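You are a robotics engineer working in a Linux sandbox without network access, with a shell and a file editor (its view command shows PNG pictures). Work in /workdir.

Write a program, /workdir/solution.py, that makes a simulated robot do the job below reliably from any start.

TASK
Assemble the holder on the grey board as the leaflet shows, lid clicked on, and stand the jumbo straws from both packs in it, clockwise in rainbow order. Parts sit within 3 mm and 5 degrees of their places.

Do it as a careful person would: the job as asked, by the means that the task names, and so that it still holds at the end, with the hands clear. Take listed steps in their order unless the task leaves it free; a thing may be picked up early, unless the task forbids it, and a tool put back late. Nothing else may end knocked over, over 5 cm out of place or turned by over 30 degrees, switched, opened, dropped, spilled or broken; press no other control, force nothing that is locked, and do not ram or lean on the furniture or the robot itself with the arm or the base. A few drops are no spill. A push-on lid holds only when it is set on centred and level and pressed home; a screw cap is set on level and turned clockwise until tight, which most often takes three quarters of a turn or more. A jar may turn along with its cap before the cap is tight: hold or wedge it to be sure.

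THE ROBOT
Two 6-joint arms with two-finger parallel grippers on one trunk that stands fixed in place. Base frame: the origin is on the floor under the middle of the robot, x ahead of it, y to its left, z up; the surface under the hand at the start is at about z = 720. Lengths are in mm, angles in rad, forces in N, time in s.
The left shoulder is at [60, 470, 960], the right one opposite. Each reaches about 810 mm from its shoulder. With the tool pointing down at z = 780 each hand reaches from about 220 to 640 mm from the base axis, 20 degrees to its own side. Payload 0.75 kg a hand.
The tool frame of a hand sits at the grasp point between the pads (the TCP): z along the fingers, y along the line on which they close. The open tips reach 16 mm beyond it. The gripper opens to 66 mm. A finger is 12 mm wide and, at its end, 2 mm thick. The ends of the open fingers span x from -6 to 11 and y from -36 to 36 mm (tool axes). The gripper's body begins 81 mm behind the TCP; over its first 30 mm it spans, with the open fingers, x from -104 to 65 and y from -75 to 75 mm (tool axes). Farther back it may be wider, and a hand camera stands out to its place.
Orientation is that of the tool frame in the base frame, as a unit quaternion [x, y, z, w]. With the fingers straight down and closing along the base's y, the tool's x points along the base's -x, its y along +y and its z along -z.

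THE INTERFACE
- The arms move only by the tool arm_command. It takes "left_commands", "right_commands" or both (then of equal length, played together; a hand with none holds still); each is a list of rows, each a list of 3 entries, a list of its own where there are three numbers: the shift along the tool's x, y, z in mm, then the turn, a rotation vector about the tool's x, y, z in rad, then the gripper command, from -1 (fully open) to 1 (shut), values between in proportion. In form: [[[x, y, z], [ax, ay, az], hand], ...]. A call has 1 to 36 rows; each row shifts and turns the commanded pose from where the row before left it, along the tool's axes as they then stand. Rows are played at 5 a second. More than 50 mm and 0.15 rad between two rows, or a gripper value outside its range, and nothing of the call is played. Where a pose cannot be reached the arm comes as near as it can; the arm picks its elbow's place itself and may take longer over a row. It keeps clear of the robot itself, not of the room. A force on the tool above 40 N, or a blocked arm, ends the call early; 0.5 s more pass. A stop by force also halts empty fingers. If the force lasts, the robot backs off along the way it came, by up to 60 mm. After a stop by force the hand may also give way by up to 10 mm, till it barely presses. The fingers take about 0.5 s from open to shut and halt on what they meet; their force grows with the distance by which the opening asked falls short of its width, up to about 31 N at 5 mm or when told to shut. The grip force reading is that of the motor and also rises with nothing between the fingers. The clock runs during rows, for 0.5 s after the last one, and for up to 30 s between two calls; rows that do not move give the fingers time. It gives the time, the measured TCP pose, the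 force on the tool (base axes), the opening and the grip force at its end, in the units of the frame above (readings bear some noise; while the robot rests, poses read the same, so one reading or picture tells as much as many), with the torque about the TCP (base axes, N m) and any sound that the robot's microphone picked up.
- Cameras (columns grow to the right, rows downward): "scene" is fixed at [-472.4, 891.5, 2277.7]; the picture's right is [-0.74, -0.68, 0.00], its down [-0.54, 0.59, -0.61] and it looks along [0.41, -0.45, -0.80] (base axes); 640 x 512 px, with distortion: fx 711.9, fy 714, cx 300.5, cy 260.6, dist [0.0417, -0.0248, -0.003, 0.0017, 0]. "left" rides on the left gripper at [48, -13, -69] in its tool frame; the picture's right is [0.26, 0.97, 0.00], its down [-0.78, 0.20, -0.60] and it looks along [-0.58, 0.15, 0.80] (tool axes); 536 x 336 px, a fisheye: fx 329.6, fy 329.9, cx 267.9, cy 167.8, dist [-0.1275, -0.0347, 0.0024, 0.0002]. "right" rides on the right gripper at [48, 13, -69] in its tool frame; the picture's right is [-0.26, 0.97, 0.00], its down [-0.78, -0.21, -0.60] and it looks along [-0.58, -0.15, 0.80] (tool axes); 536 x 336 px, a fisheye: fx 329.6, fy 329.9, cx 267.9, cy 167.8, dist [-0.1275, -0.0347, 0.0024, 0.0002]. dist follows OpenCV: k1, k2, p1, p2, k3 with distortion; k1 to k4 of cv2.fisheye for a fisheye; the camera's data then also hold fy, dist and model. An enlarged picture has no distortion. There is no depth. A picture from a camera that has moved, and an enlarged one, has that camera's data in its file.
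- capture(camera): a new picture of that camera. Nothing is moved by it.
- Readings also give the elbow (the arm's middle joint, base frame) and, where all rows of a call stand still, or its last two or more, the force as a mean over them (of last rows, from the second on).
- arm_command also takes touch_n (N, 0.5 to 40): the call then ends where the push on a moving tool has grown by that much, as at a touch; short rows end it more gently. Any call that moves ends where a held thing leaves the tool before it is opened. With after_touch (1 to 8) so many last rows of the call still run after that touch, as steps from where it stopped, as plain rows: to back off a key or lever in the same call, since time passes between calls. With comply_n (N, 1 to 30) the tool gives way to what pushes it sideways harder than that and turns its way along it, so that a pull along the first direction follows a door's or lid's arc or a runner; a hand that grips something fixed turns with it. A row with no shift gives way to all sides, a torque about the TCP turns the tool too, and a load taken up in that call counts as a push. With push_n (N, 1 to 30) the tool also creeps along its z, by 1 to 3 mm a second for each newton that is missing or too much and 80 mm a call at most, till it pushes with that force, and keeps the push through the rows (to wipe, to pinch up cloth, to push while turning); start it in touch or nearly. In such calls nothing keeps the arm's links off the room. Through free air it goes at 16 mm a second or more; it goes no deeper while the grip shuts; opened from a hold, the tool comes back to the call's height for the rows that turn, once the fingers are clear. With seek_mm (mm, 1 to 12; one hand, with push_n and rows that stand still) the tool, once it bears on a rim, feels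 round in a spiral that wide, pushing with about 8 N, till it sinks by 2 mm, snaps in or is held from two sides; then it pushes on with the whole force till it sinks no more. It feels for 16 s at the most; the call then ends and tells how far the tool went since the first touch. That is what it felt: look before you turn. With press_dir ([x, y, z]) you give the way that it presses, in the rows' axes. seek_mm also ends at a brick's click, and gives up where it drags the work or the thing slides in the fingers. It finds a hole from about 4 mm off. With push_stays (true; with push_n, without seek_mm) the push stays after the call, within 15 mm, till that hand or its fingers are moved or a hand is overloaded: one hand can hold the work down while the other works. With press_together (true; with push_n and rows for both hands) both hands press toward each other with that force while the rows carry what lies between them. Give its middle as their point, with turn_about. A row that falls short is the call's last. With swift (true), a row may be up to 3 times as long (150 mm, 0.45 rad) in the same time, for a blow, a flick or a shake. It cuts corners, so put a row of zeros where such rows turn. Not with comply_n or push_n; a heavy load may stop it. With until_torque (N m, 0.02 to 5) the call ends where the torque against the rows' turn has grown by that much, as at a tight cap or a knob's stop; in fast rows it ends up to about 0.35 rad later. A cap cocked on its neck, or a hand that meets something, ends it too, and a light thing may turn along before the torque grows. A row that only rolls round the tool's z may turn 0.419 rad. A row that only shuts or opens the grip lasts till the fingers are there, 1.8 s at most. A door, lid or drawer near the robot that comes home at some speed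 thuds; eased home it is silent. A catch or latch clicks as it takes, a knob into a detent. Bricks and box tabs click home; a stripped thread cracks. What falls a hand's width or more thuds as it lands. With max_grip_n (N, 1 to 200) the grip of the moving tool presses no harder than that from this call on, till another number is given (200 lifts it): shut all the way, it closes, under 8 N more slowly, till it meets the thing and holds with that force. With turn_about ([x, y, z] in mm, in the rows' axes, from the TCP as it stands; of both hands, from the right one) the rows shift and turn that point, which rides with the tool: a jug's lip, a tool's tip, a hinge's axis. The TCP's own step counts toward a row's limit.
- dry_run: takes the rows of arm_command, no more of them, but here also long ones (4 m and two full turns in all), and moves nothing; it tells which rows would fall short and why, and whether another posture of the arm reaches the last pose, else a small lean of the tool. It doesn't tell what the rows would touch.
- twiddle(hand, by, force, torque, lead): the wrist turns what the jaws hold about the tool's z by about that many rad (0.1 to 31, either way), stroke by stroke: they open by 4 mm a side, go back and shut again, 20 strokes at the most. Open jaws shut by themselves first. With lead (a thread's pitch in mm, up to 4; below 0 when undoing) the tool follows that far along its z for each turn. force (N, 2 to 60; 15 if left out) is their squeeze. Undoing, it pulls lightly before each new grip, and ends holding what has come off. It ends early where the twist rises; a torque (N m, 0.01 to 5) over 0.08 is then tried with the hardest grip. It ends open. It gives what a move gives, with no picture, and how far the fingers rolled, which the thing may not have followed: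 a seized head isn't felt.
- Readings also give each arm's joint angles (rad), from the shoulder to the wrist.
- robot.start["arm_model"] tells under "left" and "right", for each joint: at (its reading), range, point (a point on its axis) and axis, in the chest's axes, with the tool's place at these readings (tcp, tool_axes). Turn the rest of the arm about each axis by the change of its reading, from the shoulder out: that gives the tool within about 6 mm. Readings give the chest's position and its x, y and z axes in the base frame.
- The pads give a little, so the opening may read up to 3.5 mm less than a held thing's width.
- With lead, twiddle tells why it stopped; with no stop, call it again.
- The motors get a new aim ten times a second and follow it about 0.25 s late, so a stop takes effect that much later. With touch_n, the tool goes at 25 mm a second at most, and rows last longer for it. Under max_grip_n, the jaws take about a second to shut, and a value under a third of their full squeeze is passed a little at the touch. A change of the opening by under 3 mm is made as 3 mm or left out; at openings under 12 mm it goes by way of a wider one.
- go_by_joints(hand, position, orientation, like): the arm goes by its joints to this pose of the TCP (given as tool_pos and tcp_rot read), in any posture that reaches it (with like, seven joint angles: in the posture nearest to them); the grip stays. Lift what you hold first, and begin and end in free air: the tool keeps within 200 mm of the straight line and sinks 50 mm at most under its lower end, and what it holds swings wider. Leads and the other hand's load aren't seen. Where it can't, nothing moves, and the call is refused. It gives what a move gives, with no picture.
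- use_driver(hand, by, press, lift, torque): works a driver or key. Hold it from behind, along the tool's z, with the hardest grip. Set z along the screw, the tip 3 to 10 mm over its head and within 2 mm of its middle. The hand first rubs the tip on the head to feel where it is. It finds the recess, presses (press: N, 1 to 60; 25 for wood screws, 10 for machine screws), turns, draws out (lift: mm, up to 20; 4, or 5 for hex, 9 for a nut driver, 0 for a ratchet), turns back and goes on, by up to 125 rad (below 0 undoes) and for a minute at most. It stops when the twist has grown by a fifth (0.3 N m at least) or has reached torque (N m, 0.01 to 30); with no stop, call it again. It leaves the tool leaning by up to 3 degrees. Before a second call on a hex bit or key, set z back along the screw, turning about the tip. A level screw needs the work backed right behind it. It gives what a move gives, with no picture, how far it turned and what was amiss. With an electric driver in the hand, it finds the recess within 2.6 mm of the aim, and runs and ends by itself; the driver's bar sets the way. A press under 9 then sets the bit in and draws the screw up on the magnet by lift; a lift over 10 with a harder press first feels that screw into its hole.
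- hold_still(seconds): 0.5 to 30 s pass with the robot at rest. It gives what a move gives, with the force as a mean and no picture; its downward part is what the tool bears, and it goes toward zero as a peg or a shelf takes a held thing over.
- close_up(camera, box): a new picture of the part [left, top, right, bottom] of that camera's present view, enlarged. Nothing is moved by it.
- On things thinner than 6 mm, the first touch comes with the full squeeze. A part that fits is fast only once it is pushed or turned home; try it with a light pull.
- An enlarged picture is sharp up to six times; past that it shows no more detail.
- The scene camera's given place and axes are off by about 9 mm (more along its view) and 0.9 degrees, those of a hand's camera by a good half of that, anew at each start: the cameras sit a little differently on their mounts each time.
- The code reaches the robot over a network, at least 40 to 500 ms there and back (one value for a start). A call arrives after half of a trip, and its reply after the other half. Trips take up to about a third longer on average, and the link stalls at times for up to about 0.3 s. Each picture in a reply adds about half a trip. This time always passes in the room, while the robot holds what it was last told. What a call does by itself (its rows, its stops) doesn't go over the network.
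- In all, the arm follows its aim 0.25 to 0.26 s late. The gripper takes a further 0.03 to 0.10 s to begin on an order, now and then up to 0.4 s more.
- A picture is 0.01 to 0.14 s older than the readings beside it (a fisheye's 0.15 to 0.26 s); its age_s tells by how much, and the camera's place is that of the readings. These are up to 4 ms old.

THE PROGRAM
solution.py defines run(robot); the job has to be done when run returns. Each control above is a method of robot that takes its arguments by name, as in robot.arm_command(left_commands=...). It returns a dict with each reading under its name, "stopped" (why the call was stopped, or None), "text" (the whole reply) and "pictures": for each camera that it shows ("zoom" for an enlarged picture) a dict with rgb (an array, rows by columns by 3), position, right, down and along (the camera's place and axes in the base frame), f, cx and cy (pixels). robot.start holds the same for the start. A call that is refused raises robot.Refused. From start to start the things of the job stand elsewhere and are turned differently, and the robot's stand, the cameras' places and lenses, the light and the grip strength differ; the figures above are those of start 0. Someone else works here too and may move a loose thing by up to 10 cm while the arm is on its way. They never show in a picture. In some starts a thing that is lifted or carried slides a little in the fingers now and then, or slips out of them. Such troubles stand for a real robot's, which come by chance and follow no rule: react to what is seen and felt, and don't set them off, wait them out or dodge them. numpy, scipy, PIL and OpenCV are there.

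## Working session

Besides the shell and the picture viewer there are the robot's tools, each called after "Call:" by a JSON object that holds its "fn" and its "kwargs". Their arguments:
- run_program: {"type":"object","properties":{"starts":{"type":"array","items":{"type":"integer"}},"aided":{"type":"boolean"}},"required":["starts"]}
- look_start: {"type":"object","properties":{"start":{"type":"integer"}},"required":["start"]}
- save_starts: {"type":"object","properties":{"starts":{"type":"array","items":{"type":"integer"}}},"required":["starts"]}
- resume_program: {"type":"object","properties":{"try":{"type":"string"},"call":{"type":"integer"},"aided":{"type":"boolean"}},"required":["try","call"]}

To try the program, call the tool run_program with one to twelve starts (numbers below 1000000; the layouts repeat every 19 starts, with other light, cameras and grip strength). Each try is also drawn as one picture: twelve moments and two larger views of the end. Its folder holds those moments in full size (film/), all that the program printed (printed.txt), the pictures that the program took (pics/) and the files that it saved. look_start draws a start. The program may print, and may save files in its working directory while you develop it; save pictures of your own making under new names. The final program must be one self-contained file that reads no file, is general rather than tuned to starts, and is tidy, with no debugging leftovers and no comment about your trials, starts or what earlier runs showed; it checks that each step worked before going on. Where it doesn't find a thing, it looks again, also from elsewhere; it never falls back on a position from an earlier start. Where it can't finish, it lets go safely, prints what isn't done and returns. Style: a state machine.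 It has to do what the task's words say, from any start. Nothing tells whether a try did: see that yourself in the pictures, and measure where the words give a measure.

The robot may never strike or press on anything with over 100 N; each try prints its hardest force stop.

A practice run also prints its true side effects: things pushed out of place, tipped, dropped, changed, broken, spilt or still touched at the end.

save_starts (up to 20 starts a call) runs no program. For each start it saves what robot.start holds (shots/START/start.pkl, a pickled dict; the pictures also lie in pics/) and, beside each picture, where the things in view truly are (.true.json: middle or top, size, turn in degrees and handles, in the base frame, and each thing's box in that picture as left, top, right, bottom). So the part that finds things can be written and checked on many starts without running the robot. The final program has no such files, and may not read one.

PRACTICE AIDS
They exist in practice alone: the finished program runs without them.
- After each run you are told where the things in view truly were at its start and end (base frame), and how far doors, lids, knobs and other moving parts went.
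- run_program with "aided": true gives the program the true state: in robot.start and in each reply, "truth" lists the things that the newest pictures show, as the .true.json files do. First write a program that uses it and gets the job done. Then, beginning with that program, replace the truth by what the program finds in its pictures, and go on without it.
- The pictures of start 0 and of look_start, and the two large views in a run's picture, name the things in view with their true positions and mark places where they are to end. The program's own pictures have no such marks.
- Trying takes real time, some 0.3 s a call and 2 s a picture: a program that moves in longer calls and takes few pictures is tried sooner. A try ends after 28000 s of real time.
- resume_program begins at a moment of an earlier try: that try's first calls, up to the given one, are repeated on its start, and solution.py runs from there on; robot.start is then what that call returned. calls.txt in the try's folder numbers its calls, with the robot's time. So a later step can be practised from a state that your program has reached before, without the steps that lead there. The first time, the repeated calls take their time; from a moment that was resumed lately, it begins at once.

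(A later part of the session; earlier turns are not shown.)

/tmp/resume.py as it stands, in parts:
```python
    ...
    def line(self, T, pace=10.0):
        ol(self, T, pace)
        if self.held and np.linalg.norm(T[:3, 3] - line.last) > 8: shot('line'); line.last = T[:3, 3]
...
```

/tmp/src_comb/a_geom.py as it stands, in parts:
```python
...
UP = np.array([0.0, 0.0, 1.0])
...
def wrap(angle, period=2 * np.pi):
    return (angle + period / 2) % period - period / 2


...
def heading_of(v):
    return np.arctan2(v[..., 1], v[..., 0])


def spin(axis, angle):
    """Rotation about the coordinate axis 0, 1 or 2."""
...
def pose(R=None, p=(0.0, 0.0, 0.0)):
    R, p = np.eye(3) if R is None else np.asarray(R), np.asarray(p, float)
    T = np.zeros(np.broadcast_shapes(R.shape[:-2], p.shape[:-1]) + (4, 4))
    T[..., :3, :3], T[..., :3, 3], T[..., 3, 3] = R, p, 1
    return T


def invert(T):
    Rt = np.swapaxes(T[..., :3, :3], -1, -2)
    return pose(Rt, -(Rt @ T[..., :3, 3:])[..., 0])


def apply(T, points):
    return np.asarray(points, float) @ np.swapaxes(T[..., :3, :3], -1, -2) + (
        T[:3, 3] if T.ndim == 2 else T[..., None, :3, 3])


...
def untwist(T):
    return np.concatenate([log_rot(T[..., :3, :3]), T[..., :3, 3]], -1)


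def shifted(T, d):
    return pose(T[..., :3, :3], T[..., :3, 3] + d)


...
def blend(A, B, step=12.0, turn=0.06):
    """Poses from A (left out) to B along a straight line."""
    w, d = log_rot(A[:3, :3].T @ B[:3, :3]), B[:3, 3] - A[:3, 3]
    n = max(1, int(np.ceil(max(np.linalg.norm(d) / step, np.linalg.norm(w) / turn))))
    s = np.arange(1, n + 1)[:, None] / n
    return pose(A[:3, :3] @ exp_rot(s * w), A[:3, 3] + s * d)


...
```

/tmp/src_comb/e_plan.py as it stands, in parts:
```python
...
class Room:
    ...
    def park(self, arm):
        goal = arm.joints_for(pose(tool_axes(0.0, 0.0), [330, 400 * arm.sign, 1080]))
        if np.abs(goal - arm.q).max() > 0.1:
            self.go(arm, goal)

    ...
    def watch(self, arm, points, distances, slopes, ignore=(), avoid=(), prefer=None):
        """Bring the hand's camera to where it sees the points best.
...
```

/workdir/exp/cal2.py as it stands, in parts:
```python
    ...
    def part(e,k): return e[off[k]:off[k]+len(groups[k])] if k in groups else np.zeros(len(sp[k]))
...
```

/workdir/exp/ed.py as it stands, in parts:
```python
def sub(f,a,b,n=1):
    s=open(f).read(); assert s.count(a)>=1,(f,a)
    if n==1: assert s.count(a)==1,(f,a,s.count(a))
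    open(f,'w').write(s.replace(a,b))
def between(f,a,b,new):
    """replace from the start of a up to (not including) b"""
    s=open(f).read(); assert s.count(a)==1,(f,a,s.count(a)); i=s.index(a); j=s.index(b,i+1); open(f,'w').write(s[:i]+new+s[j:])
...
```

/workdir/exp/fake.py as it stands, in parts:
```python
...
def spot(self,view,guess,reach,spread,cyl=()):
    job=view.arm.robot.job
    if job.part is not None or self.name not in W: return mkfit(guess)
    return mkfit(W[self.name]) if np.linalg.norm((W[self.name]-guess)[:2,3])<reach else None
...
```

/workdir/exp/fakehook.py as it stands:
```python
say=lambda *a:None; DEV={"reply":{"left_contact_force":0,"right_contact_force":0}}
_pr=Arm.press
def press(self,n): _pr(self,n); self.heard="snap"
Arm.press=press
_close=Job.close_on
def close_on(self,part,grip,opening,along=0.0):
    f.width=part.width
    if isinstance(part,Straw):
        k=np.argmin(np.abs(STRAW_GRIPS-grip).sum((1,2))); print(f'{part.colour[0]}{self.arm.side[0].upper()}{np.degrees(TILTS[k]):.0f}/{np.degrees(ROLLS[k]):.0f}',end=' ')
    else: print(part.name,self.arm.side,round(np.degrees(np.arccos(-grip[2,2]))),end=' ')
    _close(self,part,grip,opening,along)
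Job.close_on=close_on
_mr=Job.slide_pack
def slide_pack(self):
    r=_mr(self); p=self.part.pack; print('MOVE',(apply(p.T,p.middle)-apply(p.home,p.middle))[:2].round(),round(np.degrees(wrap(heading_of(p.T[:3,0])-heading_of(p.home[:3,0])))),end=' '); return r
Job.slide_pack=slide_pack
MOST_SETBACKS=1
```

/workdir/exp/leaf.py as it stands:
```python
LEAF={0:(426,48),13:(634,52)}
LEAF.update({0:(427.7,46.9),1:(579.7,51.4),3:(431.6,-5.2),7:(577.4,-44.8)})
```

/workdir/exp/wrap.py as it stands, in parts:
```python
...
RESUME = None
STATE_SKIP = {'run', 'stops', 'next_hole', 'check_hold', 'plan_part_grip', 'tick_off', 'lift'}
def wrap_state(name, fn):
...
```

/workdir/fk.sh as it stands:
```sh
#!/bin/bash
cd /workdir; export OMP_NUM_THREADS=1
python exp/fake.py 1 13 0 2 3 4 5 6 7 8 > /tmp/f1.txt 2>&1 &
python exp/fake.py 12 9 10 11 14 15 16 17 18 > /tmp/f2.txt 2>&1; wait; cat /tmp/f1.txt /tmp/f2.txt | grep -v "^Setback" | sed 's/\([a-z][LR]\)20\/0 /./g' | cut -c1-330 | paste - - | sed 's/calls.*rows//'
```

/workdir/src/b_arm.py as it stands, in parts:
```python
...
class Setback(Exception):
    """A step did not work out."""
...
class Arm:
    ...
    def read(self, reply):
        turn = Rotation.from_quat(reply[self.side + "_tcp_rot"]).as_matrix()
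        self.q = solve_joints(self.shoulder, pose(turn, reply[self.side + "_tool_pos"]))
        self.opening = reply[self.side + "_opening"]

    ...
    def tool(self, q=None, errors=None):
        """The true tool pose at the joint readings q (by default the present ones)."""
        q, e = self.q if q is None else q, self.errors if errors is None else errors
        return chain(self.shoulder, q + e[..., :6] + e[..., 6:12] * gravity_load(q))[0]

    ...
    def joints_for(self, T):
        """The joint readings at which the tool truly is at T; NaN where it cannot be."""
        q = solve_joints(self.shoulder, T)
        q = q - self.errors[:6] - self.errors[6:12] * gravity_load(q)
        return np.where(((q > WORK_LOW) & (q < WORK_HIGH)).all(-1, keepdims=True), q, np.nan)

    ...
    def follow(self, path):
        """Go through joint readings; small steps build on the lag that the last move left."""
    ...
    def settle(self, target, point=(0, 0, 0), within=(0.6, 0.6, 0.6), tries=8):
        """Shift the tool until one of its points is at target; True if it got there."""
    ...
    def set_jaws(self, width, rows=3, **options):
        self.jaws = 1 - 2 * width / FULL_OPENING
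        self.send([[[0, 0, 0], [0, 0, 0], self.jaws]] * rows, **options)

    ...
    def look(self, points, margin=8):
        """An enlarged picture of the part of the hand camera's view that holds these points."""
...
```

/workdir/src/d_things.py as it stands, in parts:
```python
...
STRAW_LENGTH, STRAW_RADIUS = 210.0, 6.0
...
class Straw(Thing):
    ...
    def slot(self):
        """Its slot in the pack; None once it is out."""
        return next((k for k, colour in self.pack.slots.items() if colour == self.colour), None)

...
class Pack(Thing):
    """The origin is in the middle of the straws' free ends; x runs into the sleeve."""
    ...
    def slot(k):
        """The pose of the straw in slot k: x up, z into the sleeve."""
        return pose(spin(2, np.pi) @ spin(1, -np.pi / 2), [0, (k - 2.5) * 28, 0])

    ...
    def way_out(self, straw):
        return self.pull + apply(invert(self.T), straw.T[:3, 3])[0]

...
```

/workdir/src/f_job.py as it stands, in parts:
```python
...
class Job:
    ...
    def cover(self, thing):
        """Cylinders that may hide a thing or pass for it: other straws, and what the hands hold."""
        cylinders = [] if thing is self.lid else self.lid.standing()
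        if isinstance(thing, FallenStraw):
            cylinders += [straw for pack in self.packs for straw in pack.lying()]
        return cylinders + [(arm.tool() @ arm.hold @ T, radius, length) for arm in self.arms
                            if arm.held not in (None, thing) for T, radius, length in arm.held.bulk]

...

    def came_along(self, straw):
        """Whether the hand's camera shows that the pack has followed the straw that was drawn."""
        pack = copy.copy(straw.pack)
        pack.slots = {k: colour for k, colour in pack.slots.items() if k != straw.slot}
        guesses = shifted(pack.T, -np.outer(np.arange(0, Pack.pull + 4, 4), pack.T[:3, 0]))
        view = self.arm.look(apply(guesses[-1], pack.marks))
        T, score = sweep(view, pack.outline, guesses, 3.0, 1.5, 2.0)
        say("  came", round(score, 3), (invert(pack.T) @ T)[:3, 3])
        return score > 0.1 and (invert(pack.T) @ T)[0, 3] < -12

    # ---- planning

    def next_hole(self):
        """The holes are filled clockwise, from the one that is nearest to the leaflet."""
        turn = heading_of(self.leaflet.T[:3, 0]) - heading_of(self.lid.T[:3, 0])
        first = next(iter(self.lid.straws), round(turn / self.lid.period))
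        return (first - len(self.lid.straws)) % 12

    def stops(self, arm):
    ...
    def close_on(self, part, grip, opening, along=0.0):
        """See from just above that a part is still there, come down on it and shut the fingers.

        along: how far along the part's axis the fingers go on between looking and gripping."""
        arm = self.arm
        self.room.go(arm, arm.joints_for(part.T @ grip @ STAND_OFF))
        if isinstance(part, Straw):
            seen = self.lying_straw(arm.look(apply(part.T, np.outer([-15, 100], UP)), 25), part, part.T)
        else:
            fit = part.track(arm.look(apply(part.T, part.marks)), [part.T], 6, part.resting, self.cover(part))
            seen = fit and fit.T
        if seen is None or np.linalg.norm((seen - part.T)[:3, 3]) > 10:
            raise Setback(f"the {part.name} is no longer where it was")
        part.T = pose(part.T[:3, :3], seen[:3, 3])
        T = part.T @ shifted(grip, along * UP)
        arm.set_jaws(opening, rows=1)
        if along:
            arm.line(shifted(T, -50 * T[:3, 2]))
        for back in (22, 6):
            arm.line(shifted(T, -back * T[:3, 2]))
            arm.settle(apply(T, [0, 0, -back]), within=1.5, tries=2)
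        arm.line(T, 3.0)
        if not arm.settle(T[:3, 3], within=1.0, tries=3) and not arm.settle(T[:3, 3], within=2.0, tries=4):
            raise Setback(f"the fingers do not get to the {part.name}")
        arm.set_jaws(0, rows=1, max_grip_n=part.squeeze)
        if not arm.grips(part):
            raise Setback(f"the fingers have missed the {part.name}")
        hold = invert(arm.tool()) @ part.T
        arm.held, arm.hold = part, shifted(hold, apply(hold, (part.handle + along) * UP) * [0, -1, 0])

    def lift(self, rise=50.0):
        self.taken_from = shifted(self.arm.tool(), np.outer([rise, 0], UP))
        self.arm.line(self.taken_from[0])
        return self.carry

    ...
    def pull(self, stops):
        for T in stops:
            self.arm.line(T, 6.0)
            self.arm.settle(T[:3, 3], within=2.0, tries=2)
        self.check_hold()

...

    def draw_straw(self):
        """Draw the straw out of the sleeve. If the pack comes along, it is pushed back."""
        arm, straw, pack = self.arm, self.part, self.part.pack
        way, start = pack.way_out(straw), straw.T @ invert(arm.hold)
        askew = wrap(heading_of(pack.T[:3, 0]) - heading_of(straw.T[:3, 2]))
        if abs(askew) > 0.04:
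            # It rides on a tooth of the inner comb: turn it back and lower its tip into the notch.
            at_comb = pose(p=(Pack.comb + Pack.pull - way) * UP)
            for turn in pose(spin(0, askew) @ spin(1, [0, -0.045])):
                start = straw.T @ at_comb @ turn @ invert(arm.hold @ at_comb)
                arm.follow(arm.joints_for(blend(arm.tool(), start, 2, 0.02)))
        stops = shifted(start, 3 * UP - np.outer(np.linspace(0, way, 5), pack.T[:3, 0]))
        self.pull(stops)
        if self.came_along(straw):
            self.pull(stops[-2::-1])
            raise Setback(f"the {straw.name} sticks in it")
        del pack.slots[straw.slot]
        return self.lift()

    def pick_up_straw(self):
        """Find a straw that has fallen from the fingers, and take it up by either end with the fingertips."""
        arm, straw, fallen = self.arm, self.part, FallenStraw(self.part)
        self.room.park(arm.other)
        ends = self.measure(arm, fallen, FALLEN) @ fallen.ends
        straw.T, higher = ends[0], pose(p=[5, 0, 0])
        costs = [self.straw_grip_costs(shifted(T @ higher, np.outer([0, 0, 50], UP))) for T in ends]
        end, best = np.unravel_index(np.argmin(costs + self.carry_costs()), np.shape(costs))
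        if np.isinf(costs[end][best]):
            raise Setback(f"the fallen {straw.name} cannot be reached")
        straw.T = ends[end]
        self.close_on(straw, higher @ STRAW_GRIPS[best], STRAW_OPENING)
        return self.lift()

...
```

View /tmp/m.png

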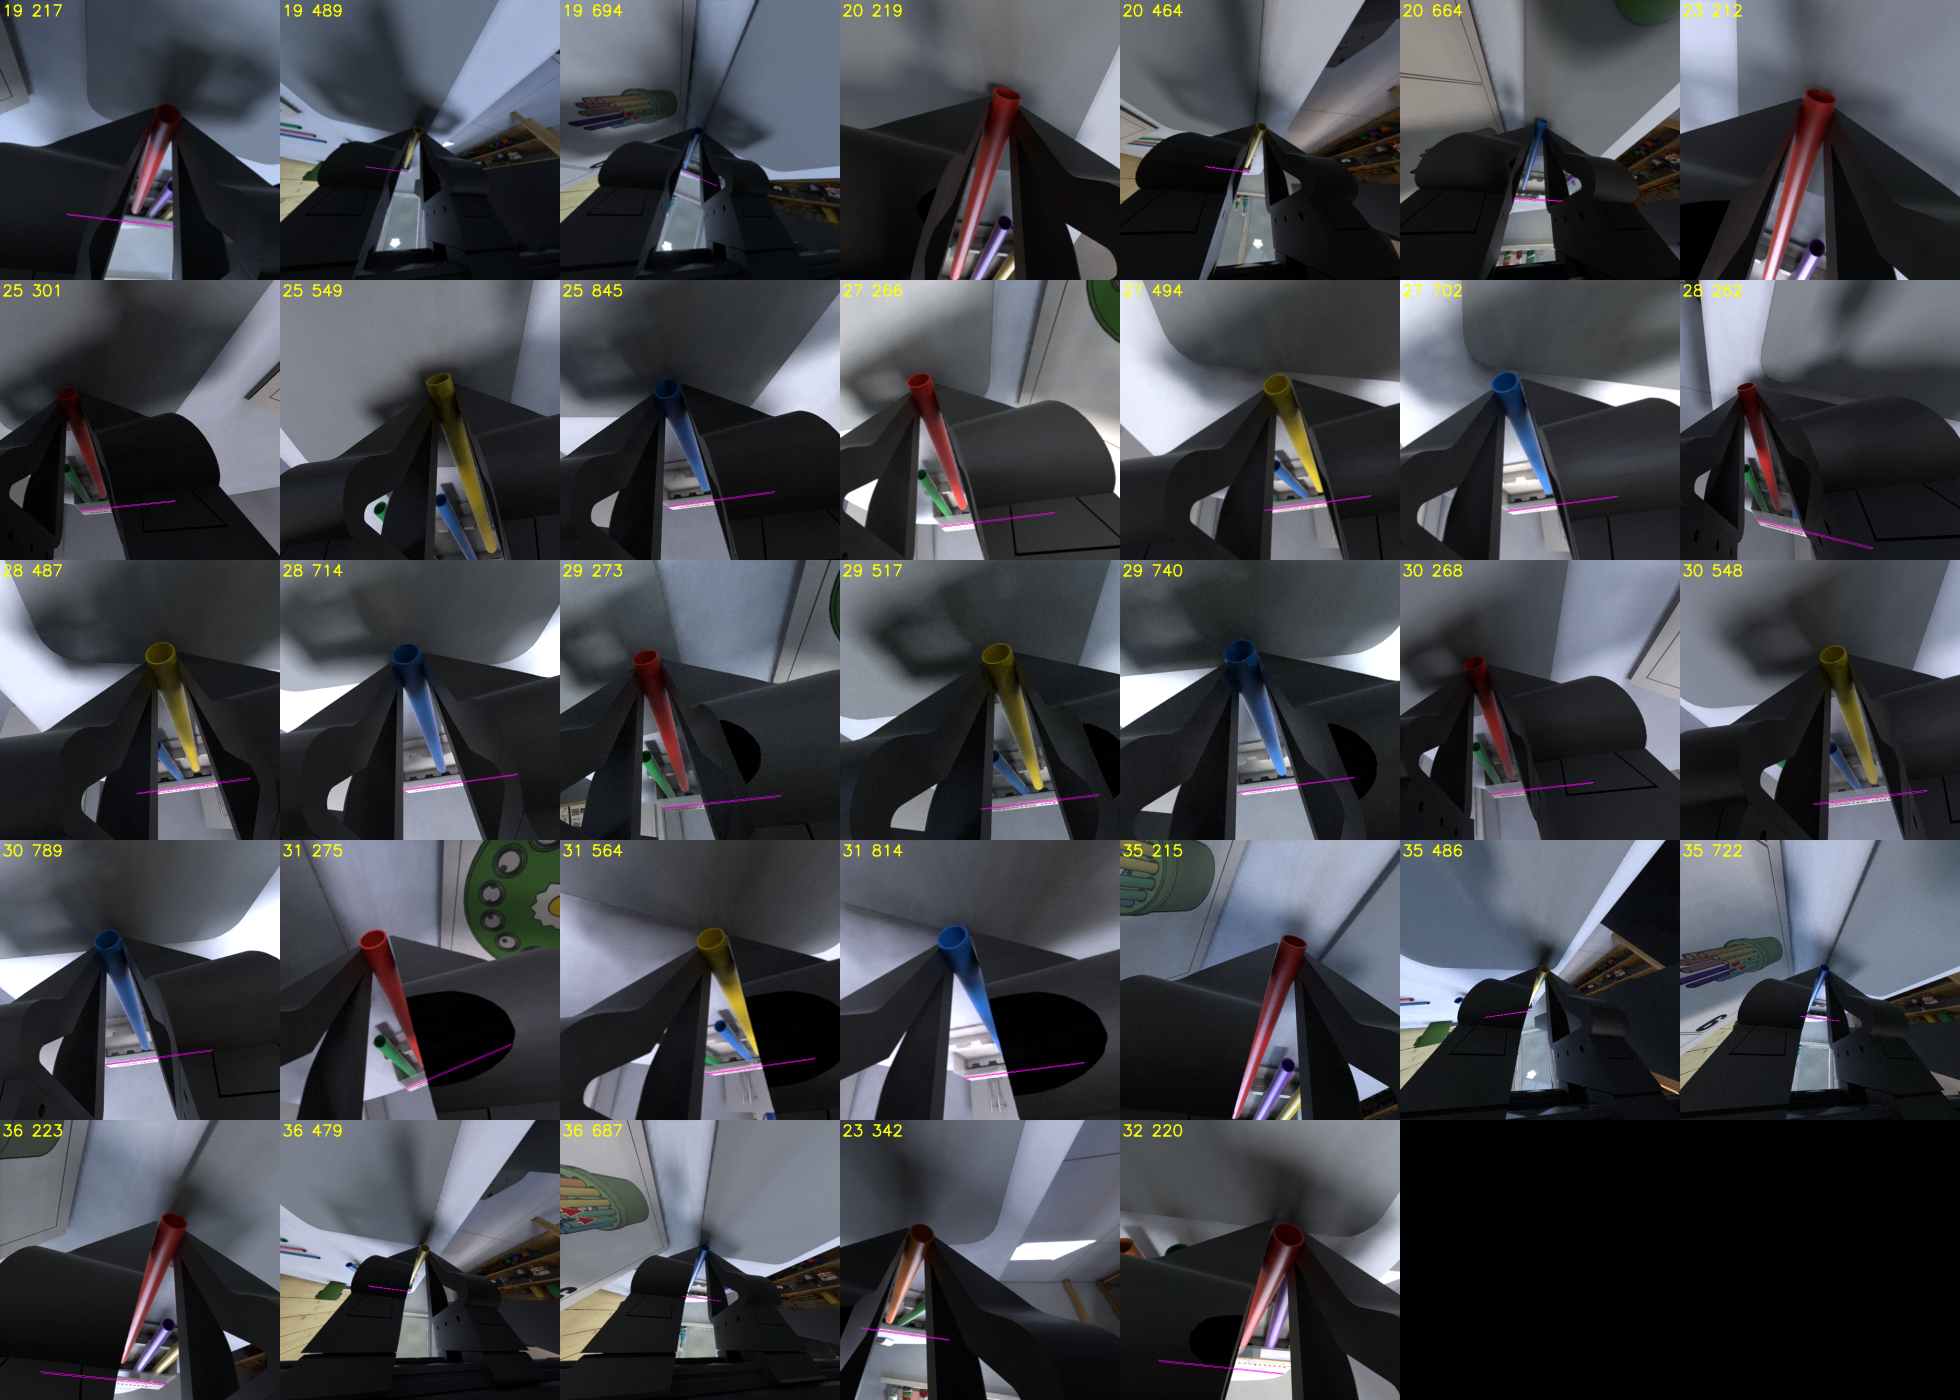

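```bash
cd /workdir && sed -n 175,243p src/c_vision.py; sed -n 1,75p src/d_things.py; sed -n 1,135p src/e_plan.py
```

```text
    M, found, expected = invert(view.cam) @ T, [], 0
    for points, tangents, channel in model(invert(M)[:3, 3]):
        X = apply(M, points)
        keep = (X[:, 2] > 20) & ~hidden(apply(T, points), view.cam[:3, 3], cylinders)
        if keep.any():
            keep &= view.values(view.free, view.pixels(X)) > 0.99
        if not keep.any():
            continue
        points, X, expected = points[keep], X[keep], expected + keep.sum()
        normal = unit(np.cross(X, tangents[keep] @ M[:3, :3].T)[:, :2])
        half = np.ceil(max(reach * view.f / X[:, 2].mean(), 2.0))
        s = np.arange(-half - 1.5, half + 2, 0.5)
        across = view.pixels(X)[:, None] + normal[:, None] * s[:, None]
        drop, s = view.drops(channel, across, normal * view.f / X[:, 2:]), s[2:-2]
        peak = (drop[:, 1:-1] >= drop[:, :-2]) & (drop[:, 1:-1] > drop[:, 2:]) & (drop[:, 1:-1] > 0.035)
        k = 1 + (peak * drop[:, 1:-1] * np.exp(-(s[1:-1] / half) ** 2)).argmax(1)
        a, b, c = (drop[np.arange(len(k)), k + i] for i in (-1, 0, 1))
        offset = s[k] + 0.25 * (c - a) / np.maximum(2 * b - a - c, 1e-6)
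        slope = np.c_[normal, -(normal * X[:, :2]).sum(1) / X[:, 2]] * view.f / X[:, 2:] @ M[:3, :3]
        good = peak.any(1)
        found.append((offset[good], np.c_[np.cross(points, slope), slope][good], half))
    return found, expected


class Fit:
    """A model's pose fitted to its edges in some views, starting from a guess.

    spread: how far the guess may be off, as a twist in the thing's frame. share: the part of
    the visible edge points that were found. weight: the pictures' information on the twist."""

    def __init__(self, views, model, guess, spread, cylinders=(), reach=4.0):
        self.T, prior = guess, np.diag(np.asarray(spread, float) ** -2)
        for scale in (1, 1, 0.7, 0.5, 0.3, 0.2, 0.1, 0.05):
            matches = [match_edges(v, model, self.T, cylinders, reach * scale) for v in views]
            edges = [edge for found, _ in matches for edge in found]
            self.expected, self.count = sum(n for _, n in matches), 0
            self.weight = np.zeros((6, 6))
            if edges:
                self.improve(edges, prior, untwist(invert(guess) @ self.T))
        self.share = self.count / max(self.expected, 1)

    def doubt(self, point):
        """How far off a point of the thing may be, going by the pictures alone."""
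        slope = np.c_[np.cross(np.eye(3), point).T, np.eye(3)]
        return np.sqrt(np.linalg.eigvalsh(slope @ np.linalg.solve(self.weight + 1e-3 * np.eye(6), slope.T))[-1])

    def improve(self, edges, prior, gone):
        """One robust step. Each edge may also seem a little wider or narrower than it is."""
        sizes = [len(offset) for offset, _, _ in edges]
        offset = np.concatenate([edge[0] for edge in edges])
        J = np.c_[np.concatenate([edge[1] for edge in edges]), np.repeat(np.eye(len(edges)), sizes, 0)]
        scale, x = np.repeat([edge[2] for edge in edges], sizes), np.zeros(J.shape[1])
        for shrink in (1.0, 0.6, 0.4, 0.3, 0.3):
            w = 1 / (1 + ((offset - J @ x) / (shrink * scale)) ** 2) ** 2 / (0.3 * scale) ** 2
            H, g = J.T @ (w[:, None] * J), J.T @ (w * offset)
            H[6:, 6:] += np.eye(len(edges)) / 0.6 ** 2
            self.weight = H[:6, :6] - H[:6, 6:] @ np.linalg.solve(H[6:, 6:], H[6:, :6])
            H[:6, :6] += prior
            g[:6] -= prior @ gone
            x = np.linalg.solve(H, g)
        self.T = self.T @ twist(x[:6])
        self.count = int((np.abs(offset - J @ x) < 1.2).sum())


def fuse(views, fits, model, guess, spread, cylinders=()):
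    """One Fit to all the views, started from where the fits to the single views agree."""
    weight = sum(fit.weight for fit in fits) + np.diag(np.asarray(spread, float) ** -2)
    pull = sum(fit.weight @ untwist(invert(guess) @ fit.T) for fit in fits)
    return Fit(views, model, guess @ twist(np.linalg.solve(weight, pull)), spread, cylinders, 2.5)


# -------------------------------------------------------------- the things

TABLE, BOARD = 720.0, 726.0
STRAW_LENGTH, STRAW_RADIUS = 210.0, 6.0
STRAW_TOP = BOARD + 13 + STRAW_LENGTH    # when it stands on the insert in the cup


class Solid:
    """A box or, with a radius, a tube or cylinder about z, given by its middle and half sizes."""

    def __init__(self, T, half, radius=None):
        self.inverse, self.half, self.radius = invert(T), np.array(half, float), radius

    def distance(self, points):
        p = apply(self.inverse, points)
        if self.radius is not None:
            p = np.stack([np.hypot(p[..., 0], p[..., 1]) - self.radius, p[..., 2]], -1)
        out = np.abs(p) - self.half
        return np.linalg.norm(np.maximum(out, 0), axis=-1) + np.minimum(out.max(-1), 0)


def block(T, low, high):
    return Solid(T @ pose(p=np.add(low, high) / 2), np.subtract(high, low) / 2)


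def drum(T, radius, low, high, bore=None):
    bore = -radius if bore is None else bore
    return Solid(T @ upright(0, 0, (low + high) / 2), [(radius - bore) / 2, (high - low) / 2],
                 (radius + bore) / 2)


class Thing:
    """Something that is known by its edges. T is its pose as last seen, or None.

    height: where its origin rests. marks: points that a picture of it should hold, taken from
    one of the distances and slopes. period: the turn after which a round thing's edges repeat."""

    T, period, turns, stride, least_share = None, None, (0.0,), 3.0, 0.6
    resting = (0.004, 0.004, 0.1, 20, 20, 1.5)    # how far it may be turned and shifted while it stands
    tip = np.zeros(3)    # the point that has to be guided to its place
    distances, slopes, held_slopes = (190, 250, 320), (45, 60, 75, 88), (33, 40, 47)

    def at_rest(self, T):
        return upright(T[0, 3], T[1, 3], self.height, heading_of(T[:3, 0]))

    def edges(self, eye):
        return self.outline(eye)

    def accept(self, fit):
        return fit if fit.share > self.least_share and fit.count > 30 else None

    def spot(self, view, guess, reach, spread, cylinders=()):
        """Its Fit if the view shows it within reach mm of the guess, else None."""
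        starts = guess @ pose(spin(2, [turn for turn in self.turns if reach > 30 or abs(turn) < 0.15]))
        T, score = sweep(view, self.outline, starts, reach, self.stride, max(self.stride, 2.5))
        if score < 0.3:
            return None
        T = Fit([view], self.outline, T, spread, cylinders, 2 * self.stride).T
        if self.period:
            turns = np.arange(-self.period / 2, self.period / 2, 0.035)
            T = sweep(view, self.edges, T @ pose(spin(2, turns)), 1.0, 1.0, 1.2)[0]
        return self.accept(Fit([view], self.edges, T, spread, cylinders, 2.5))

    def track(self, view, guesses, reach, spread, cylinders=()):
        """Its Fit if the view shows it near one of the guesses, and turned much like it, else None."""
        T = sweep(view, self.edges, guesses, reach, 1.2, 1.2, across=True)[0]
        return self.accept(Fit([view], self.edges, T, spread, cylinders, 2.0))


class Cup(Thing):
    """The origin is in the middle of the rim."""

    name, height, depth, stride, least_share = "cup", BOARD + 105, 100.0, 4.0, 0.62


# ------------------------------------------------- keeping clear and looking

JOINT_COST = np.array([1.0, 1.0, 1.0, 0.5, 0.5, 0.4])


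def joint_line(a, b, step=0.05):
    count = 1 + int(np.linalg.norm((b - a) * JOINT_COST) / step)
    return np.linspace(a, b, count + 1)[1:]


class Room:
    """The arms and all that they must keep clear of."""

    def __init__(self, arms, things):
        self.arms, self.things, self.chance = arms, things, np.random.default_rng(0)
        self.margin = 45.0    # less once the arms are calibrated
        self.variety = 0.0    # how much chance counts in the choice of a view
        self.robot = [block(pose(), (-400, -640, 0), (170, 640, 835)),
                      block(pose(), (-200, -130, 0), (90, 130, 2000))]
        self.robot += [drum(upright(*arm.shoulder), 75, -200, -30) for arm in arms]
        self.keep_above(990.0)

    def keep_above(self, height):
        """Take the table to be this high: things that are not found yet may stand on it."""
        self.table = block(pose(), (0, -2000, 0), (2000, 2000, height))

    def solids(self, ignore=()):
        """What stands in the room, but for the things to ignore ("table" may be one of them)."""
        away = [*ignore, *(arm.held for arm in self.arms)]
        return self.robot + [self.table] * ("table" not in away) + [
            solid for thing in self.things if thing.T is not None and thing not in away
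            for solid in thing.solids()]

    def gap(self, points, ignore=()):
        return np.min([solid.distance(points) for solid in self.solids(ignore)], axis=0)

    @staticmethod
    def gap_to(arm, points, loaded=True):
        middles, radii = arm.balls(arm.q, loaded=loaded)
        return (cdist(points.reshape(-1, 3), middles) - radii).min(1).reshape(points.shape[:-1])

    def clearance(self, arm, q, ignore=(), **shape):
        """The arm's least distance from anything at joint readings q; -inf where q is NaN."""
        valid = np.isfinite(q).all(-1)
        clearance = np.full(valid.shape, -np.inf)
        if valid.any():
            middles, radii = arm.balls(q[valid], **shape)
            gap = self.gap(middles, ignore)
            if arm.other not in ignore:
                gap = np.minimum(gap, self.gap_to(arm.other, middles) - 20)
            clearance[valid] = (gap - radii).min(-1)
        return clearance

    def route(self, arm, goal):
        """Joint readings at which a short free way to the goal bends, and the goal."""
        ends = np.array([arm.q, goal])
        room_at_ends = self.clearance(arm, ends)

        def free(a, b):
            q = joint_line(a, b, 0.03)
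            near = room_at_ends - 3 + 60 * cdist(q * JOINT_COST, ends * JOINT_COST)
            return (self.clearance(arm, q) > np.minimum(near.min(1), self.margin)).all()

        if free(arm.q, goal):
            return [goal]
        raised = [arm.joints_for(shifted(T, rise * UP - back * T[:3, 2]))
                  for T in arm.tool(ends) for rise, back in ((60, 0), (130, 0), (0, 80), (100, 100))]
        for scatter in (0.25, 0.4, 0.6):
            between = arm.q + self.chance.random((250, 1)) * (goal - arm.q)
            nodes = np.r_[raised, arm.joints_for(arm.tool(
                between + scatter * self.chance.normal(size=between.shape)))]
            nodes = np.r_[ends, nodes[self.clearance(arm, nodes) > self.margin][:60]]
            lengths, passed = cdist(nodes * JOINT_COST, nodes * JOINT_COST) + 0.2, {}
            for _ in range(150):
                before, way = dijkstra(lengths, indices=1, return_predecessors=True)[1], [0]
                while before[way[-1]] >= 0:
                    way.append(before[way[-1]])
                if len(way) == 1:
                    break
                for i, j in zip(way, way[1:]):
                    if not passed.setdefault((i, j), (i, j) in passed or free(nodes[i], nodes[j])):
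                        lengths[i, j] = lengths[j, i] = 0
                        break
                else:
                    return nodes[way[1:]]
        raise Setback(f"the {arm.side} arm finds no free way")

    def go(self, arm, goal):
        if not np.isfinite(goal).all():
            raise Setback(f"a pose is out of the {arm.side} arm's reach")
        for q in self.route(arm, goal):
            arm.follow(joint_line(arm.q, q))

    def park(self, arm):
        goal = arm.joints_for(pose(tool_axes(0.0, 0.0), [330, 400 * arm.sign, 1080]))
        if np.abs(goal - arm.q).max() > 0.1:
            self.go(arm, goal)

    def back_off(self, arm):
        """Raise a hand that is among the things until it is clear of them, as far as it can reach."""
        if self.clearance(arm, arm.q) < self.margin:
            T = arm.tool()
            q = arm.joints_for(np.array([shifted(T, rise * UP) for rise in range(10, 170, 10)]))
            q = q[np.isfinite(np.cumsum(q.sum(1)))]
            clear = (self.clearance(arm, q) > 3) & (np.arange(len(q)) >= 4)
            if len(q):
                arm.follow(q[:clear.argmax() + 1] if clear.any() else q)

    def watch(self, arm, points, distances, slopes, ignore=(), avoid=(), prefer=None):
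        """Bring the hand's camera to where it sees the points best.

        slopes: degrees by which it may look down. avoid: camera poses whose direction it should
        not repeat. prefer: a further cost of the joint readings and camera poses."""
        heading, slope, roll, distance = grid(np.arange(24) * np.pi / 12, np.radians(slopes),
                                              np.arange(12) * np.pi / 6, distances)
        axes = spin(2, heading) @ spin(1, np.pi / 2 + slope) @ spin(2, roll)
        cams = pose(axes, (points.min(0) + points.max(0)) / 2 - distance[:, None] * axes[..., 2])
        q = arm.joints_for(cams @ invert(arm.eye()))
        keep = (arm.strain(q) < 0.65) & (self.clearance(arm, q) > self.margin + 8)
        if not keep.any():
            raise Setback(f"the {arm.side} arm finds no place to look from")
        q, cams = q[keep], cams[keep]
        X = apply(invert(cams), points)
        seen = (np.abs(X[..., :2]) < 0.48 * X[..., 2:]).all(-1) & ~arm.behind_fingers(X)
        eyes, which = np.unique(cams[:, :3, 3].round(), axis=0, return_inverse=True)
        steps = np.r_[8:100:7, 110:260:25][:, None]
        sights = points[:, None] + steps * unit(eyes[:, None] - points)[:, :, None]
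        gap = np.minimum(self.gap(sights, (*ignore, "table")), self.gap_to(arm.other, sights, False))
        seen &= (gap.min(-1) > 0)[which]
        cost = 8 * (1 - seen.mean(1)) + 0.5 * np.linalg.norm((q - arm.q) * JOINT_COST, axis=1)
        for cam in avoid:
            cost += 8 * np.clip((cams[:, :3, 2] @ cam[:3, 2] - 0.55) / 0.45, 0, 1)
        cost += self.variety * self.chance.random(len(eyes))[which]
```

```bash
cd /workdir && cat exp/fake.py; cat exp/ed.py; cat mk.sh
```

```text
"""A kinematic stand-in with perfect vision, to test planning: fake.py start [start...]"""
import pickle,sys,glob,time,os,traceback
exec(open('/workdir/exp/lay.py').read().split("if __name__")[0])
for f in sorted(glob.glob('/workdir/src/[a-f]_*.py')): exec(compile(open(f).read(),f,'exec'))
np.set_printoptions(precision=1,suppress=True,linewidth=200)
SOFTNESS*=0; SAG*=0; DRAG*=0; DRAG_PER_LOAD*=0
VERB=os.environ.get('V')
class Fake:
    class Refused(Exception): pass
    def __init__(s,st):
        s.start=pickle.load(open(f'/workdir/shots/{st}/start.pkl','rb')); s.r=dict(s.start); s.n=0; s.pics=0; s.rows=0
        s.T={a:pose(Rotation.from_quat(s.r[a+'_tcp_rot']).as_matrix(),s.r[a+'_tool_pos']) for a in ('left','right')}
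        s.mount={a:invert(s.T[a])@camera_pose(s.start['pictures'][a]) for a in s.T}
    def rep(s):
        s.n+=1
        for a,T in s.T.items(): s.r[a+'_tcp_rot']=Rotation.from_matrix(T[:3,:3]).as_quat(); s.r[a+'_tool_pos']=T[:3,3].copy(); s.r[a+'_mean force']=[0,0,0]
        return dict(s.r)
    def arm_command(s,**k):
        for a in s.T:
            for d,w,g in k.get(a+'_commands',[]):
                assert np.linalg.norm(d)<=50 and np.linalg.norm(w)<=.15 and -1<=g<=1
                s.T[a]=s.T[a]@twist(np.r_[w,d]); s.rows+=1
                s.r[a+'_opening']=(1-g)*33 if g<1 else s.width-1
        return s.rep()
    def go_by_joints(s,hand,position,orientation,**k): s.T[hand]=pose(Rotation.from_quat(orientation).as_matrix(),position); return s.rep()
    def hold_still(s,seconds): return s.rep()
    def close_up(s,camera,box):
        r=s.rep(); s.pics+=1; C=s.T[camera]@s.mount[camera]
        r['pictures']={'zoom':dict(rgb=np.zeros((16,16,3),'u1'),f=20.,cx=8,cy=8,position=C[:3,3],right=C[:3,0],down=C[:3,1],along=C[:3,2])}; return r
def truth(st):
    T=things(st); cup=cup_of(T); W={}
    W['cup']=upright(cup[0],cup[1],831,-1.57); W['lid']=upright(cup[0],cup[1]+137,Lid().height,-1.57); W['insert']=upright(cup[0],cup[1]-135,734,-1.57)
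    lf=LEAF.get(st,cup[:2]+[100,-5]); W['leaflet']=upright(lf[0],lf[1],720,0)
    for sg,n in ((1,'left pack'),(-1,'right pack')):
        S=sorted([t for t in T if t['name']=='jumbo straw' and sg*(t['centre'][1]-cup[1])>0],key=lambda t:t['centre'][0])
        a=np.radians(S[0]['yaw']); c=np.mean([t['centre'] for t in S],0)-105*level(a); W[n]=upright(*c,a)
    return W
LEAF={}
if os.path.exists('/workdir/exp/leaf.py'): exec(open('/workdir/exp/leaf.py').read())
class F: pass
def mkfit(T): f=F(); f.T=T; f.weight=np.diag([1e6]*3+[50]*3); f.share=1; f.count=100; f.doubt=lambda p:0; return f
def spot(self,view,guess,reach,spread,cyl=()):
    job=view.arm.robot.job
    if job.part is not None or self.name not in W: return mkfit(guess)
    return mkfit(W[self.name]) if np.linalg.norm((W[self.name]-guess)[:2,3])<reach else None
Thing.spot=spot
Thing.track=lambda self,view,guesses,*a: mkfit(guesses[len(guesses)//2])
def name_colours(self,view,T): self.slots=dict(enumerate('blue orange green red purple yellow'.split() if 'left' in self.name else 'green red blue yellow purple orange'.split()))
Pack.name_colours=name_colours
Fit=lambda views,model,guess,*a,**k: mkfit(guess)
sweep=lambda view,model,starts,*a,**k:(starts[2 if len(starts) in (25,5) else len(starts)//2],1.0 if len(starts)!=28 else 0)
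_si=Setback.__init__
def si(self,*a): _si(self,*a); print('   SETBACK',f.job.part and f.job.part.name,*a)
Setback.__init__=si
if os.path.exists('/workdir/exp/fakehook.py'): exec(open('/workdir/exp/fakehook.py').read())
for st in map(int,sys.argv[1:]):
    W=truth(st); f=Fake(st); t=time.time(); f.job=Job(f)
    try: f.job.run()
    except Exception: print(traceback.format_exc()[-900:])
    print(st,f.n,'calls',f.pics,'pics',f.rows,'rows',round(time.time()-t),'s',flush=True)
def sub(f,a,b,n=1):
    s=open(f).read(); assert s.count(a)>=1,(f,a)
    if n==1: assert s.count(a)==1,(f,a,s.count(a))
    open(f,'w').write(s.replace(a,b))
def between(f,a,b,new):
    """replace from the start of a up to (not including) b"""
    s=open(f).read(); assert s.count(a)==1,(f,a,s.count(a)); i=s.index(a); j=s.index(b,i+1); open(f,'w').write(s[:i]+new+s[j:])
A,B,C,D,P,J=['/workdir/src/'+x for x in ('a_geom.py','b_arm.py','c_vision.py','d_things.py','e_plan.py','f_job.py')]; W='/workdir/exp/wrap.py'
#!/bin/bash
# mk.sh [dev]  : build solution.py
cd /workdir; cat src/[a-f]_*.py > solution.py
[ "$1" = dev ] && cat exp/wrap.py >> solution.py
[ -n "$2" ] && cat $2 >> solution.py
python -m py_compile solution.py && wc -l solution.py
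```

```bash
cd /workdir && cp -r src /tmp/src_026 && cat > /tmp/e.py <<'E'
exec(open('/workdir/exp/ed.py').read())
between(J,'    def came_along(self, straw):','    # ---- planning','''    def stayed(self, straw):
        """Whether the free hand sees that the pack has not followed the straw that was drawn."""
        watcher, pack, tried, fit = self.arm.other, copy.copy(straw.pack), [], None
        pack.slots = {k: colour for k, colour in pack.slots.items() if k != straw.slot}
        marks = apply(pack.T, np.r_[pack.marks, pack.stripe, [pack.stripe.mean(0)] * 4])
        while not fit and len(tried) < 3:
            self.room.watch(watcher, marks, (420, 520, 620), (35, 48, 62), [straw.pack], avoid=tried)
            view = watcher.look(marks, 35)
            tried.append(view.cam)
            fit = pack.spot(view, pack.T @ pose(p=[-45, 0, 0]), 70, pack.resting, self.cover(pack))
        self.room.park(watcher)
        say("  stayed", len(tried), fit and untwist(invert(pack.T) @ fit.T) * [57.3, 57.3, 57.3, 1, 1, 1])
        return fit and apply(invert(pack.T) @ fit.T, apply(Pack.slot(straw.slot), straw.tip))[0] > STRAW_LENGTH - 18

''')
between(J,'    def draw_straw(self):','    def pick_up_straw','''    def draw_straw(self):
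        """Draw the straw out, clear of the comb below and the sleeve above. If the pack comes along, push it back."""
        arm, straw, pack = self.arm, self.part, self.part.pack
        way, dip = pack.way_out(straw), 0.015
        at_comb = pose(p=(Pack.comb + Pack.pull - way) * UP)
        askew = wrap(heading_of(pack.T[:3, 0]) - heading_of(straw.T[:3, 2]))
        turns = spin(1, [-dip])
        if abs(askew) > 0.04:
            # It rides on a tooth of the inner comb: turn it back and lower its tip into the notch.
            turns = spin(0, askew) @ spin(1, [0, -0.055])
        starts = shifted(straw.T @ at_comb @ pose(turns) @ invert(arm.hold @ at_comb), 2.2 * UP)
        stops = shifted(starts[-1], np.outer(np.linspace(0, way, 5), dip * UP - pack.T[:3, 0]))
        self.pull([*starts[:-1], *stops])
        if not self.stayed(straw):
            self.pull(stops[-2::-1])
            raise Setback(f"the {straw.name} sticks in it")
        del pack.slots[straw.slot]
        return self.lift()

''')
sub(J,'''            self.arm.line(T, 6.0)
            self.arm.settle(T[:3, 3], within=2.0, tries=2)''','''            self.arm.follow(self.arm.joints_for(blend(self.arm.tool(), T, 6.0, 0.02)))
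            self.arm.settle(T[:3, 3], within=(2.5, 2.5, 1.3), tries=2)''')
sub(J,'''        arm.set_jaws(0, rows=1, max_grip_n=part.squeeze)
''','''        before = arm.q
        arm.set_jaws(0, rows=1, max_grip_n=part.squeeze)
''')
sub(J,'''        hold = invert(arm.tool()) @ part.T
''','''        hold = invert(arm.tool((before + arm.q) / 2)) @ part.T    # the arm creeps while the fingers shut
''')
sub(W,"STATE_SKIP = {","STATE_SKIP = {'x', ")
E
python /tmp/e.py && sed -i 's/^Thing.spot=spot/Thing.spot=spot\nPack.spot=lambda self,view,guess,reach,*a: mkfit(self.T) if reach==70 else spot(self,view,guess,reach,*a)/' exp/fake.py && grep -n "def blend" -A10 src/a_geom.py && python exp/fake.py 13 2>&1 | tail -8 | cut -c1-300
```

```text
99:def blend(A, B, step=12.0, turn=0.06):
100-    """Poses from A (left out) to B along a straight line."""
101-    w, d = log_rot(A[:3, :3].T @ B[:3, :3]), B[:3, 3] - A[:3, 3]
102-    n = max(1, int(np.ceil(max(np.linalg.norm(d) / step, np.linalg.norm(w) / turn))))
103-    s = np.arange(1, n + 1)[:, None] / n
104-    return pose(A[:3, :3] @ exp_rot(s * w), A[:3, 3] + s * d)
105-
106-
107-# -------------------------------------------------------------- kinematics
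108-
109-ELBOW = np.array([59.5, 0.0, 300.0])
insert right 40 lid left 10 rL15/0 gR0/0 MOVE [-40. -30.] 32 rR20/0 oL10/0 oR10/14 yL20/0 yR15/0 gL10/0 gR20/0 bL10/-14 bR20/0 pL20/0 pR20/0 MOVE [-40. -20.] 28 pR15/14 Done.
13 795 calls 146 pics 4388 rows 36 s
```

```bash
cd /workdir && (./fk.sh > /tmp/fk.txt 2>&1 &); for s in 25 29 30 31 35; do echo == $s; grep -n -B7 "lid is no longer" runs/026_start$s/log.txt | grep "== \|lid:\|SETBACK" | cut -c1-150; done | head -50
```

```text
== 25
123-[223] == align red straw of the left pack t=482
124-[226]   v50 right track lid: BAD share 0.10 n 27 at [318.8  12.  842.7] off [ 0.   0.   0.4  3.4  3.1 -3.8] 0.0s
125-[229]   v51 right track lid: BAD share 0.15 n 39 at [317.8   7.8 845.6] off [-0.1  0.2 -3.7  7.6  2.3 -0.9] 0.0s
126-[232]   v52 right lid: no sweep hit
127-[232]   v52 right track lid: BAD share 0.10 n 24 at [308.4  22.1 852.1] off [-0.  -0.1 -0.1 -6.3 -7.7  5.6] 0.0s
128-[235]   v53 right lid: ok share 1.00 n 283 at [315.  -27.7 846.4] off [ 0.1 -0.  -3.8 43.2  1.  -0.1]
129-[238]   v54 right lid: ok share 0.93 n 282 at [316.4 -29.3 846.5] off [ 0.3  0.1  0.1  1.4  1.5 -0. ]
130:[238]   SETBACK the lid is no longer where it was
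323-[495] == carry yellow straw of the left pack t=988
324-[497] == align yellow straw of the left pack t=994
325-[500]   v93 right track lid: BAD share 0.16 n 28 at [315.9 -28.3 847.6] off [ 0.  -0.  -1.4 -1.3 -1.   1.1] 0.1s
326-[503]   v94 right track lid: BAD share 0.42 n 69 at [313.7 -37.7 848.5] off [-0.1 -0.1 -3.   8.3 -2.3  2. ] 0.1s
327-[506]   v95 right lid: ok share 0.66 n 104 at [318.6 -45.2 846.6] off [ 0.1  0.1 -1.1 15.3  3.2  0.1]
328:[506]   SETBACK the lid is no longer where it was
512-[728] == align green straw of the right pack t=1431
513-[731]   v130 left track lid: BAD share 0.12 n 25 at [321.3 -39.8 843.1] off [-0.  -0.1  2.8 -4.9  0.8 -3.4] 0.1s
514-[734]   v131 left track lid: BAD share 0.08 n 21 at [319.9 -44.3 847.4] off [-0.   0.   1.2 -0.3 -0.1  0.9] 0.1s
515-[737]   v132 left lid: no sweep hit
516-[737]   v132 left track lid: BAD share 0.11 n 26 at [310.2 -31.8 846.2] off [  0.   -0.    0.3 -11.8 -11.   -0.3] 0.1s
517-[740]   v133 left lid: ok share 0.93 n 241 at [320.8  -2.6 846.3] off [ -0.   -0.   -1.8 -41.9  -3.3  -0.2]
518-[743]   v134 left lid: ok share 0.81 n 177 at [320.7  -1.3 847.5] off [-0.1  0.1 -0.1 -1.3 -0.3  1. ]
519:[743]   SETBACK the lid is no longer where it was
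== 29
433-[632] == align green straw of the right pack t=1194
434-[635]   v114 left track lid: BAD share 0.15 n 33 at [302.1  82.2 852.1] off [-0.  -0.1  3.5  4.   7.4  5.6] 0.1s
435-[639]   v115 left track lid: BAD share 0.17 n 43 at [290.6  83.8 853.5] off [-0.   0.   0.2  2.  -4.   7. ] 0.1s
436-[642]   v116 left lid: no sweep hit
437-[642]   v116 left track lid: BAD share 0.15 n 36 at [286.3  80.6 856.2] off [ 0.1 -0.2  0.2  5.1 -8.5  9.7] 0.1s
438-[645]   v117 left lid: ok share 0.95 n 226 at [295.2 110.5 845.5] off [ -0.1  -0.2  -2.4 -24.5   1.2  -1. ]
439-[649]   v118 left lid: ok share 0.85 n 190 at [295.6 111.2 847.6] off [ 0.1 -0.2  0.1 -0.7  0.4  1.1]
440:[649]   SETBACK the lid is no longer where it was
== 30
457-[662] == carry green straw of the right pack t=1157
458-[665] == align green straw of the right pack t=1168
459-[668]   v116 left track lid: BAD share 0.13 n 26 at [303.9 -14.9 852.6] off [-0.  -0.1 -1.   3.1  4.4  6.1] 0.1s
460-[671]   v117 left track lid: BAD share 0.36 n 94 at [297.5  -0.9 846.3] off [  0.3  -0.   -4.2 -10.7  -2.4  -0.2] 0.1s
461-[674]   v118 left lid: BAD share 0.45 n 112 at [302.2  11.7 852.8] off [ -0.1  -0.   -2.2 -23.4   1.9   6.3]
462-[674]   v118 left track lid: ok share 0.80 n 198 at [301.2  10.3 845.8] off [ -0.   -0.1  -1.4 -22.    0.9  -0.7] 0.1s
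463:[674]   SETBACK the lid is no longer where it was
== 31
416-[623] == carry green straw of the left pack t=1311
417-[625] == align green straw of the left pack t=1317
418-[628]   v107 right track lid: BAD share 0.34 n 62 at [419.6 -67.5 847.5] off [ 0.1  0.  -1.3  5.7  8.   1. ] 0.1s
419-[631]   v108 right track lid: BAD share 0.10 n 18 at [418.7 -61.7 852.5] off [-0.   0.  -0.6 -0.1  6.8  6. ] 0.1s
420-[634]   v109 right lid: ok share 0.84 n 135 at [412.9 -78.9 845.9] off [ 0.2 -0.   0.2 17.4  2.  -0.6]
421:[634]   SETBACK the lid is no longer where it was
== 35
456-[646] == align green straw of the right pack t=1163
457-[649]   v116 left track lid: BAD share 0.11 n 26 at [307.4 -58.4 846.7] off [ 0.1  0.1  3.2 -6.3  6.9  0.2] 0.1s
```

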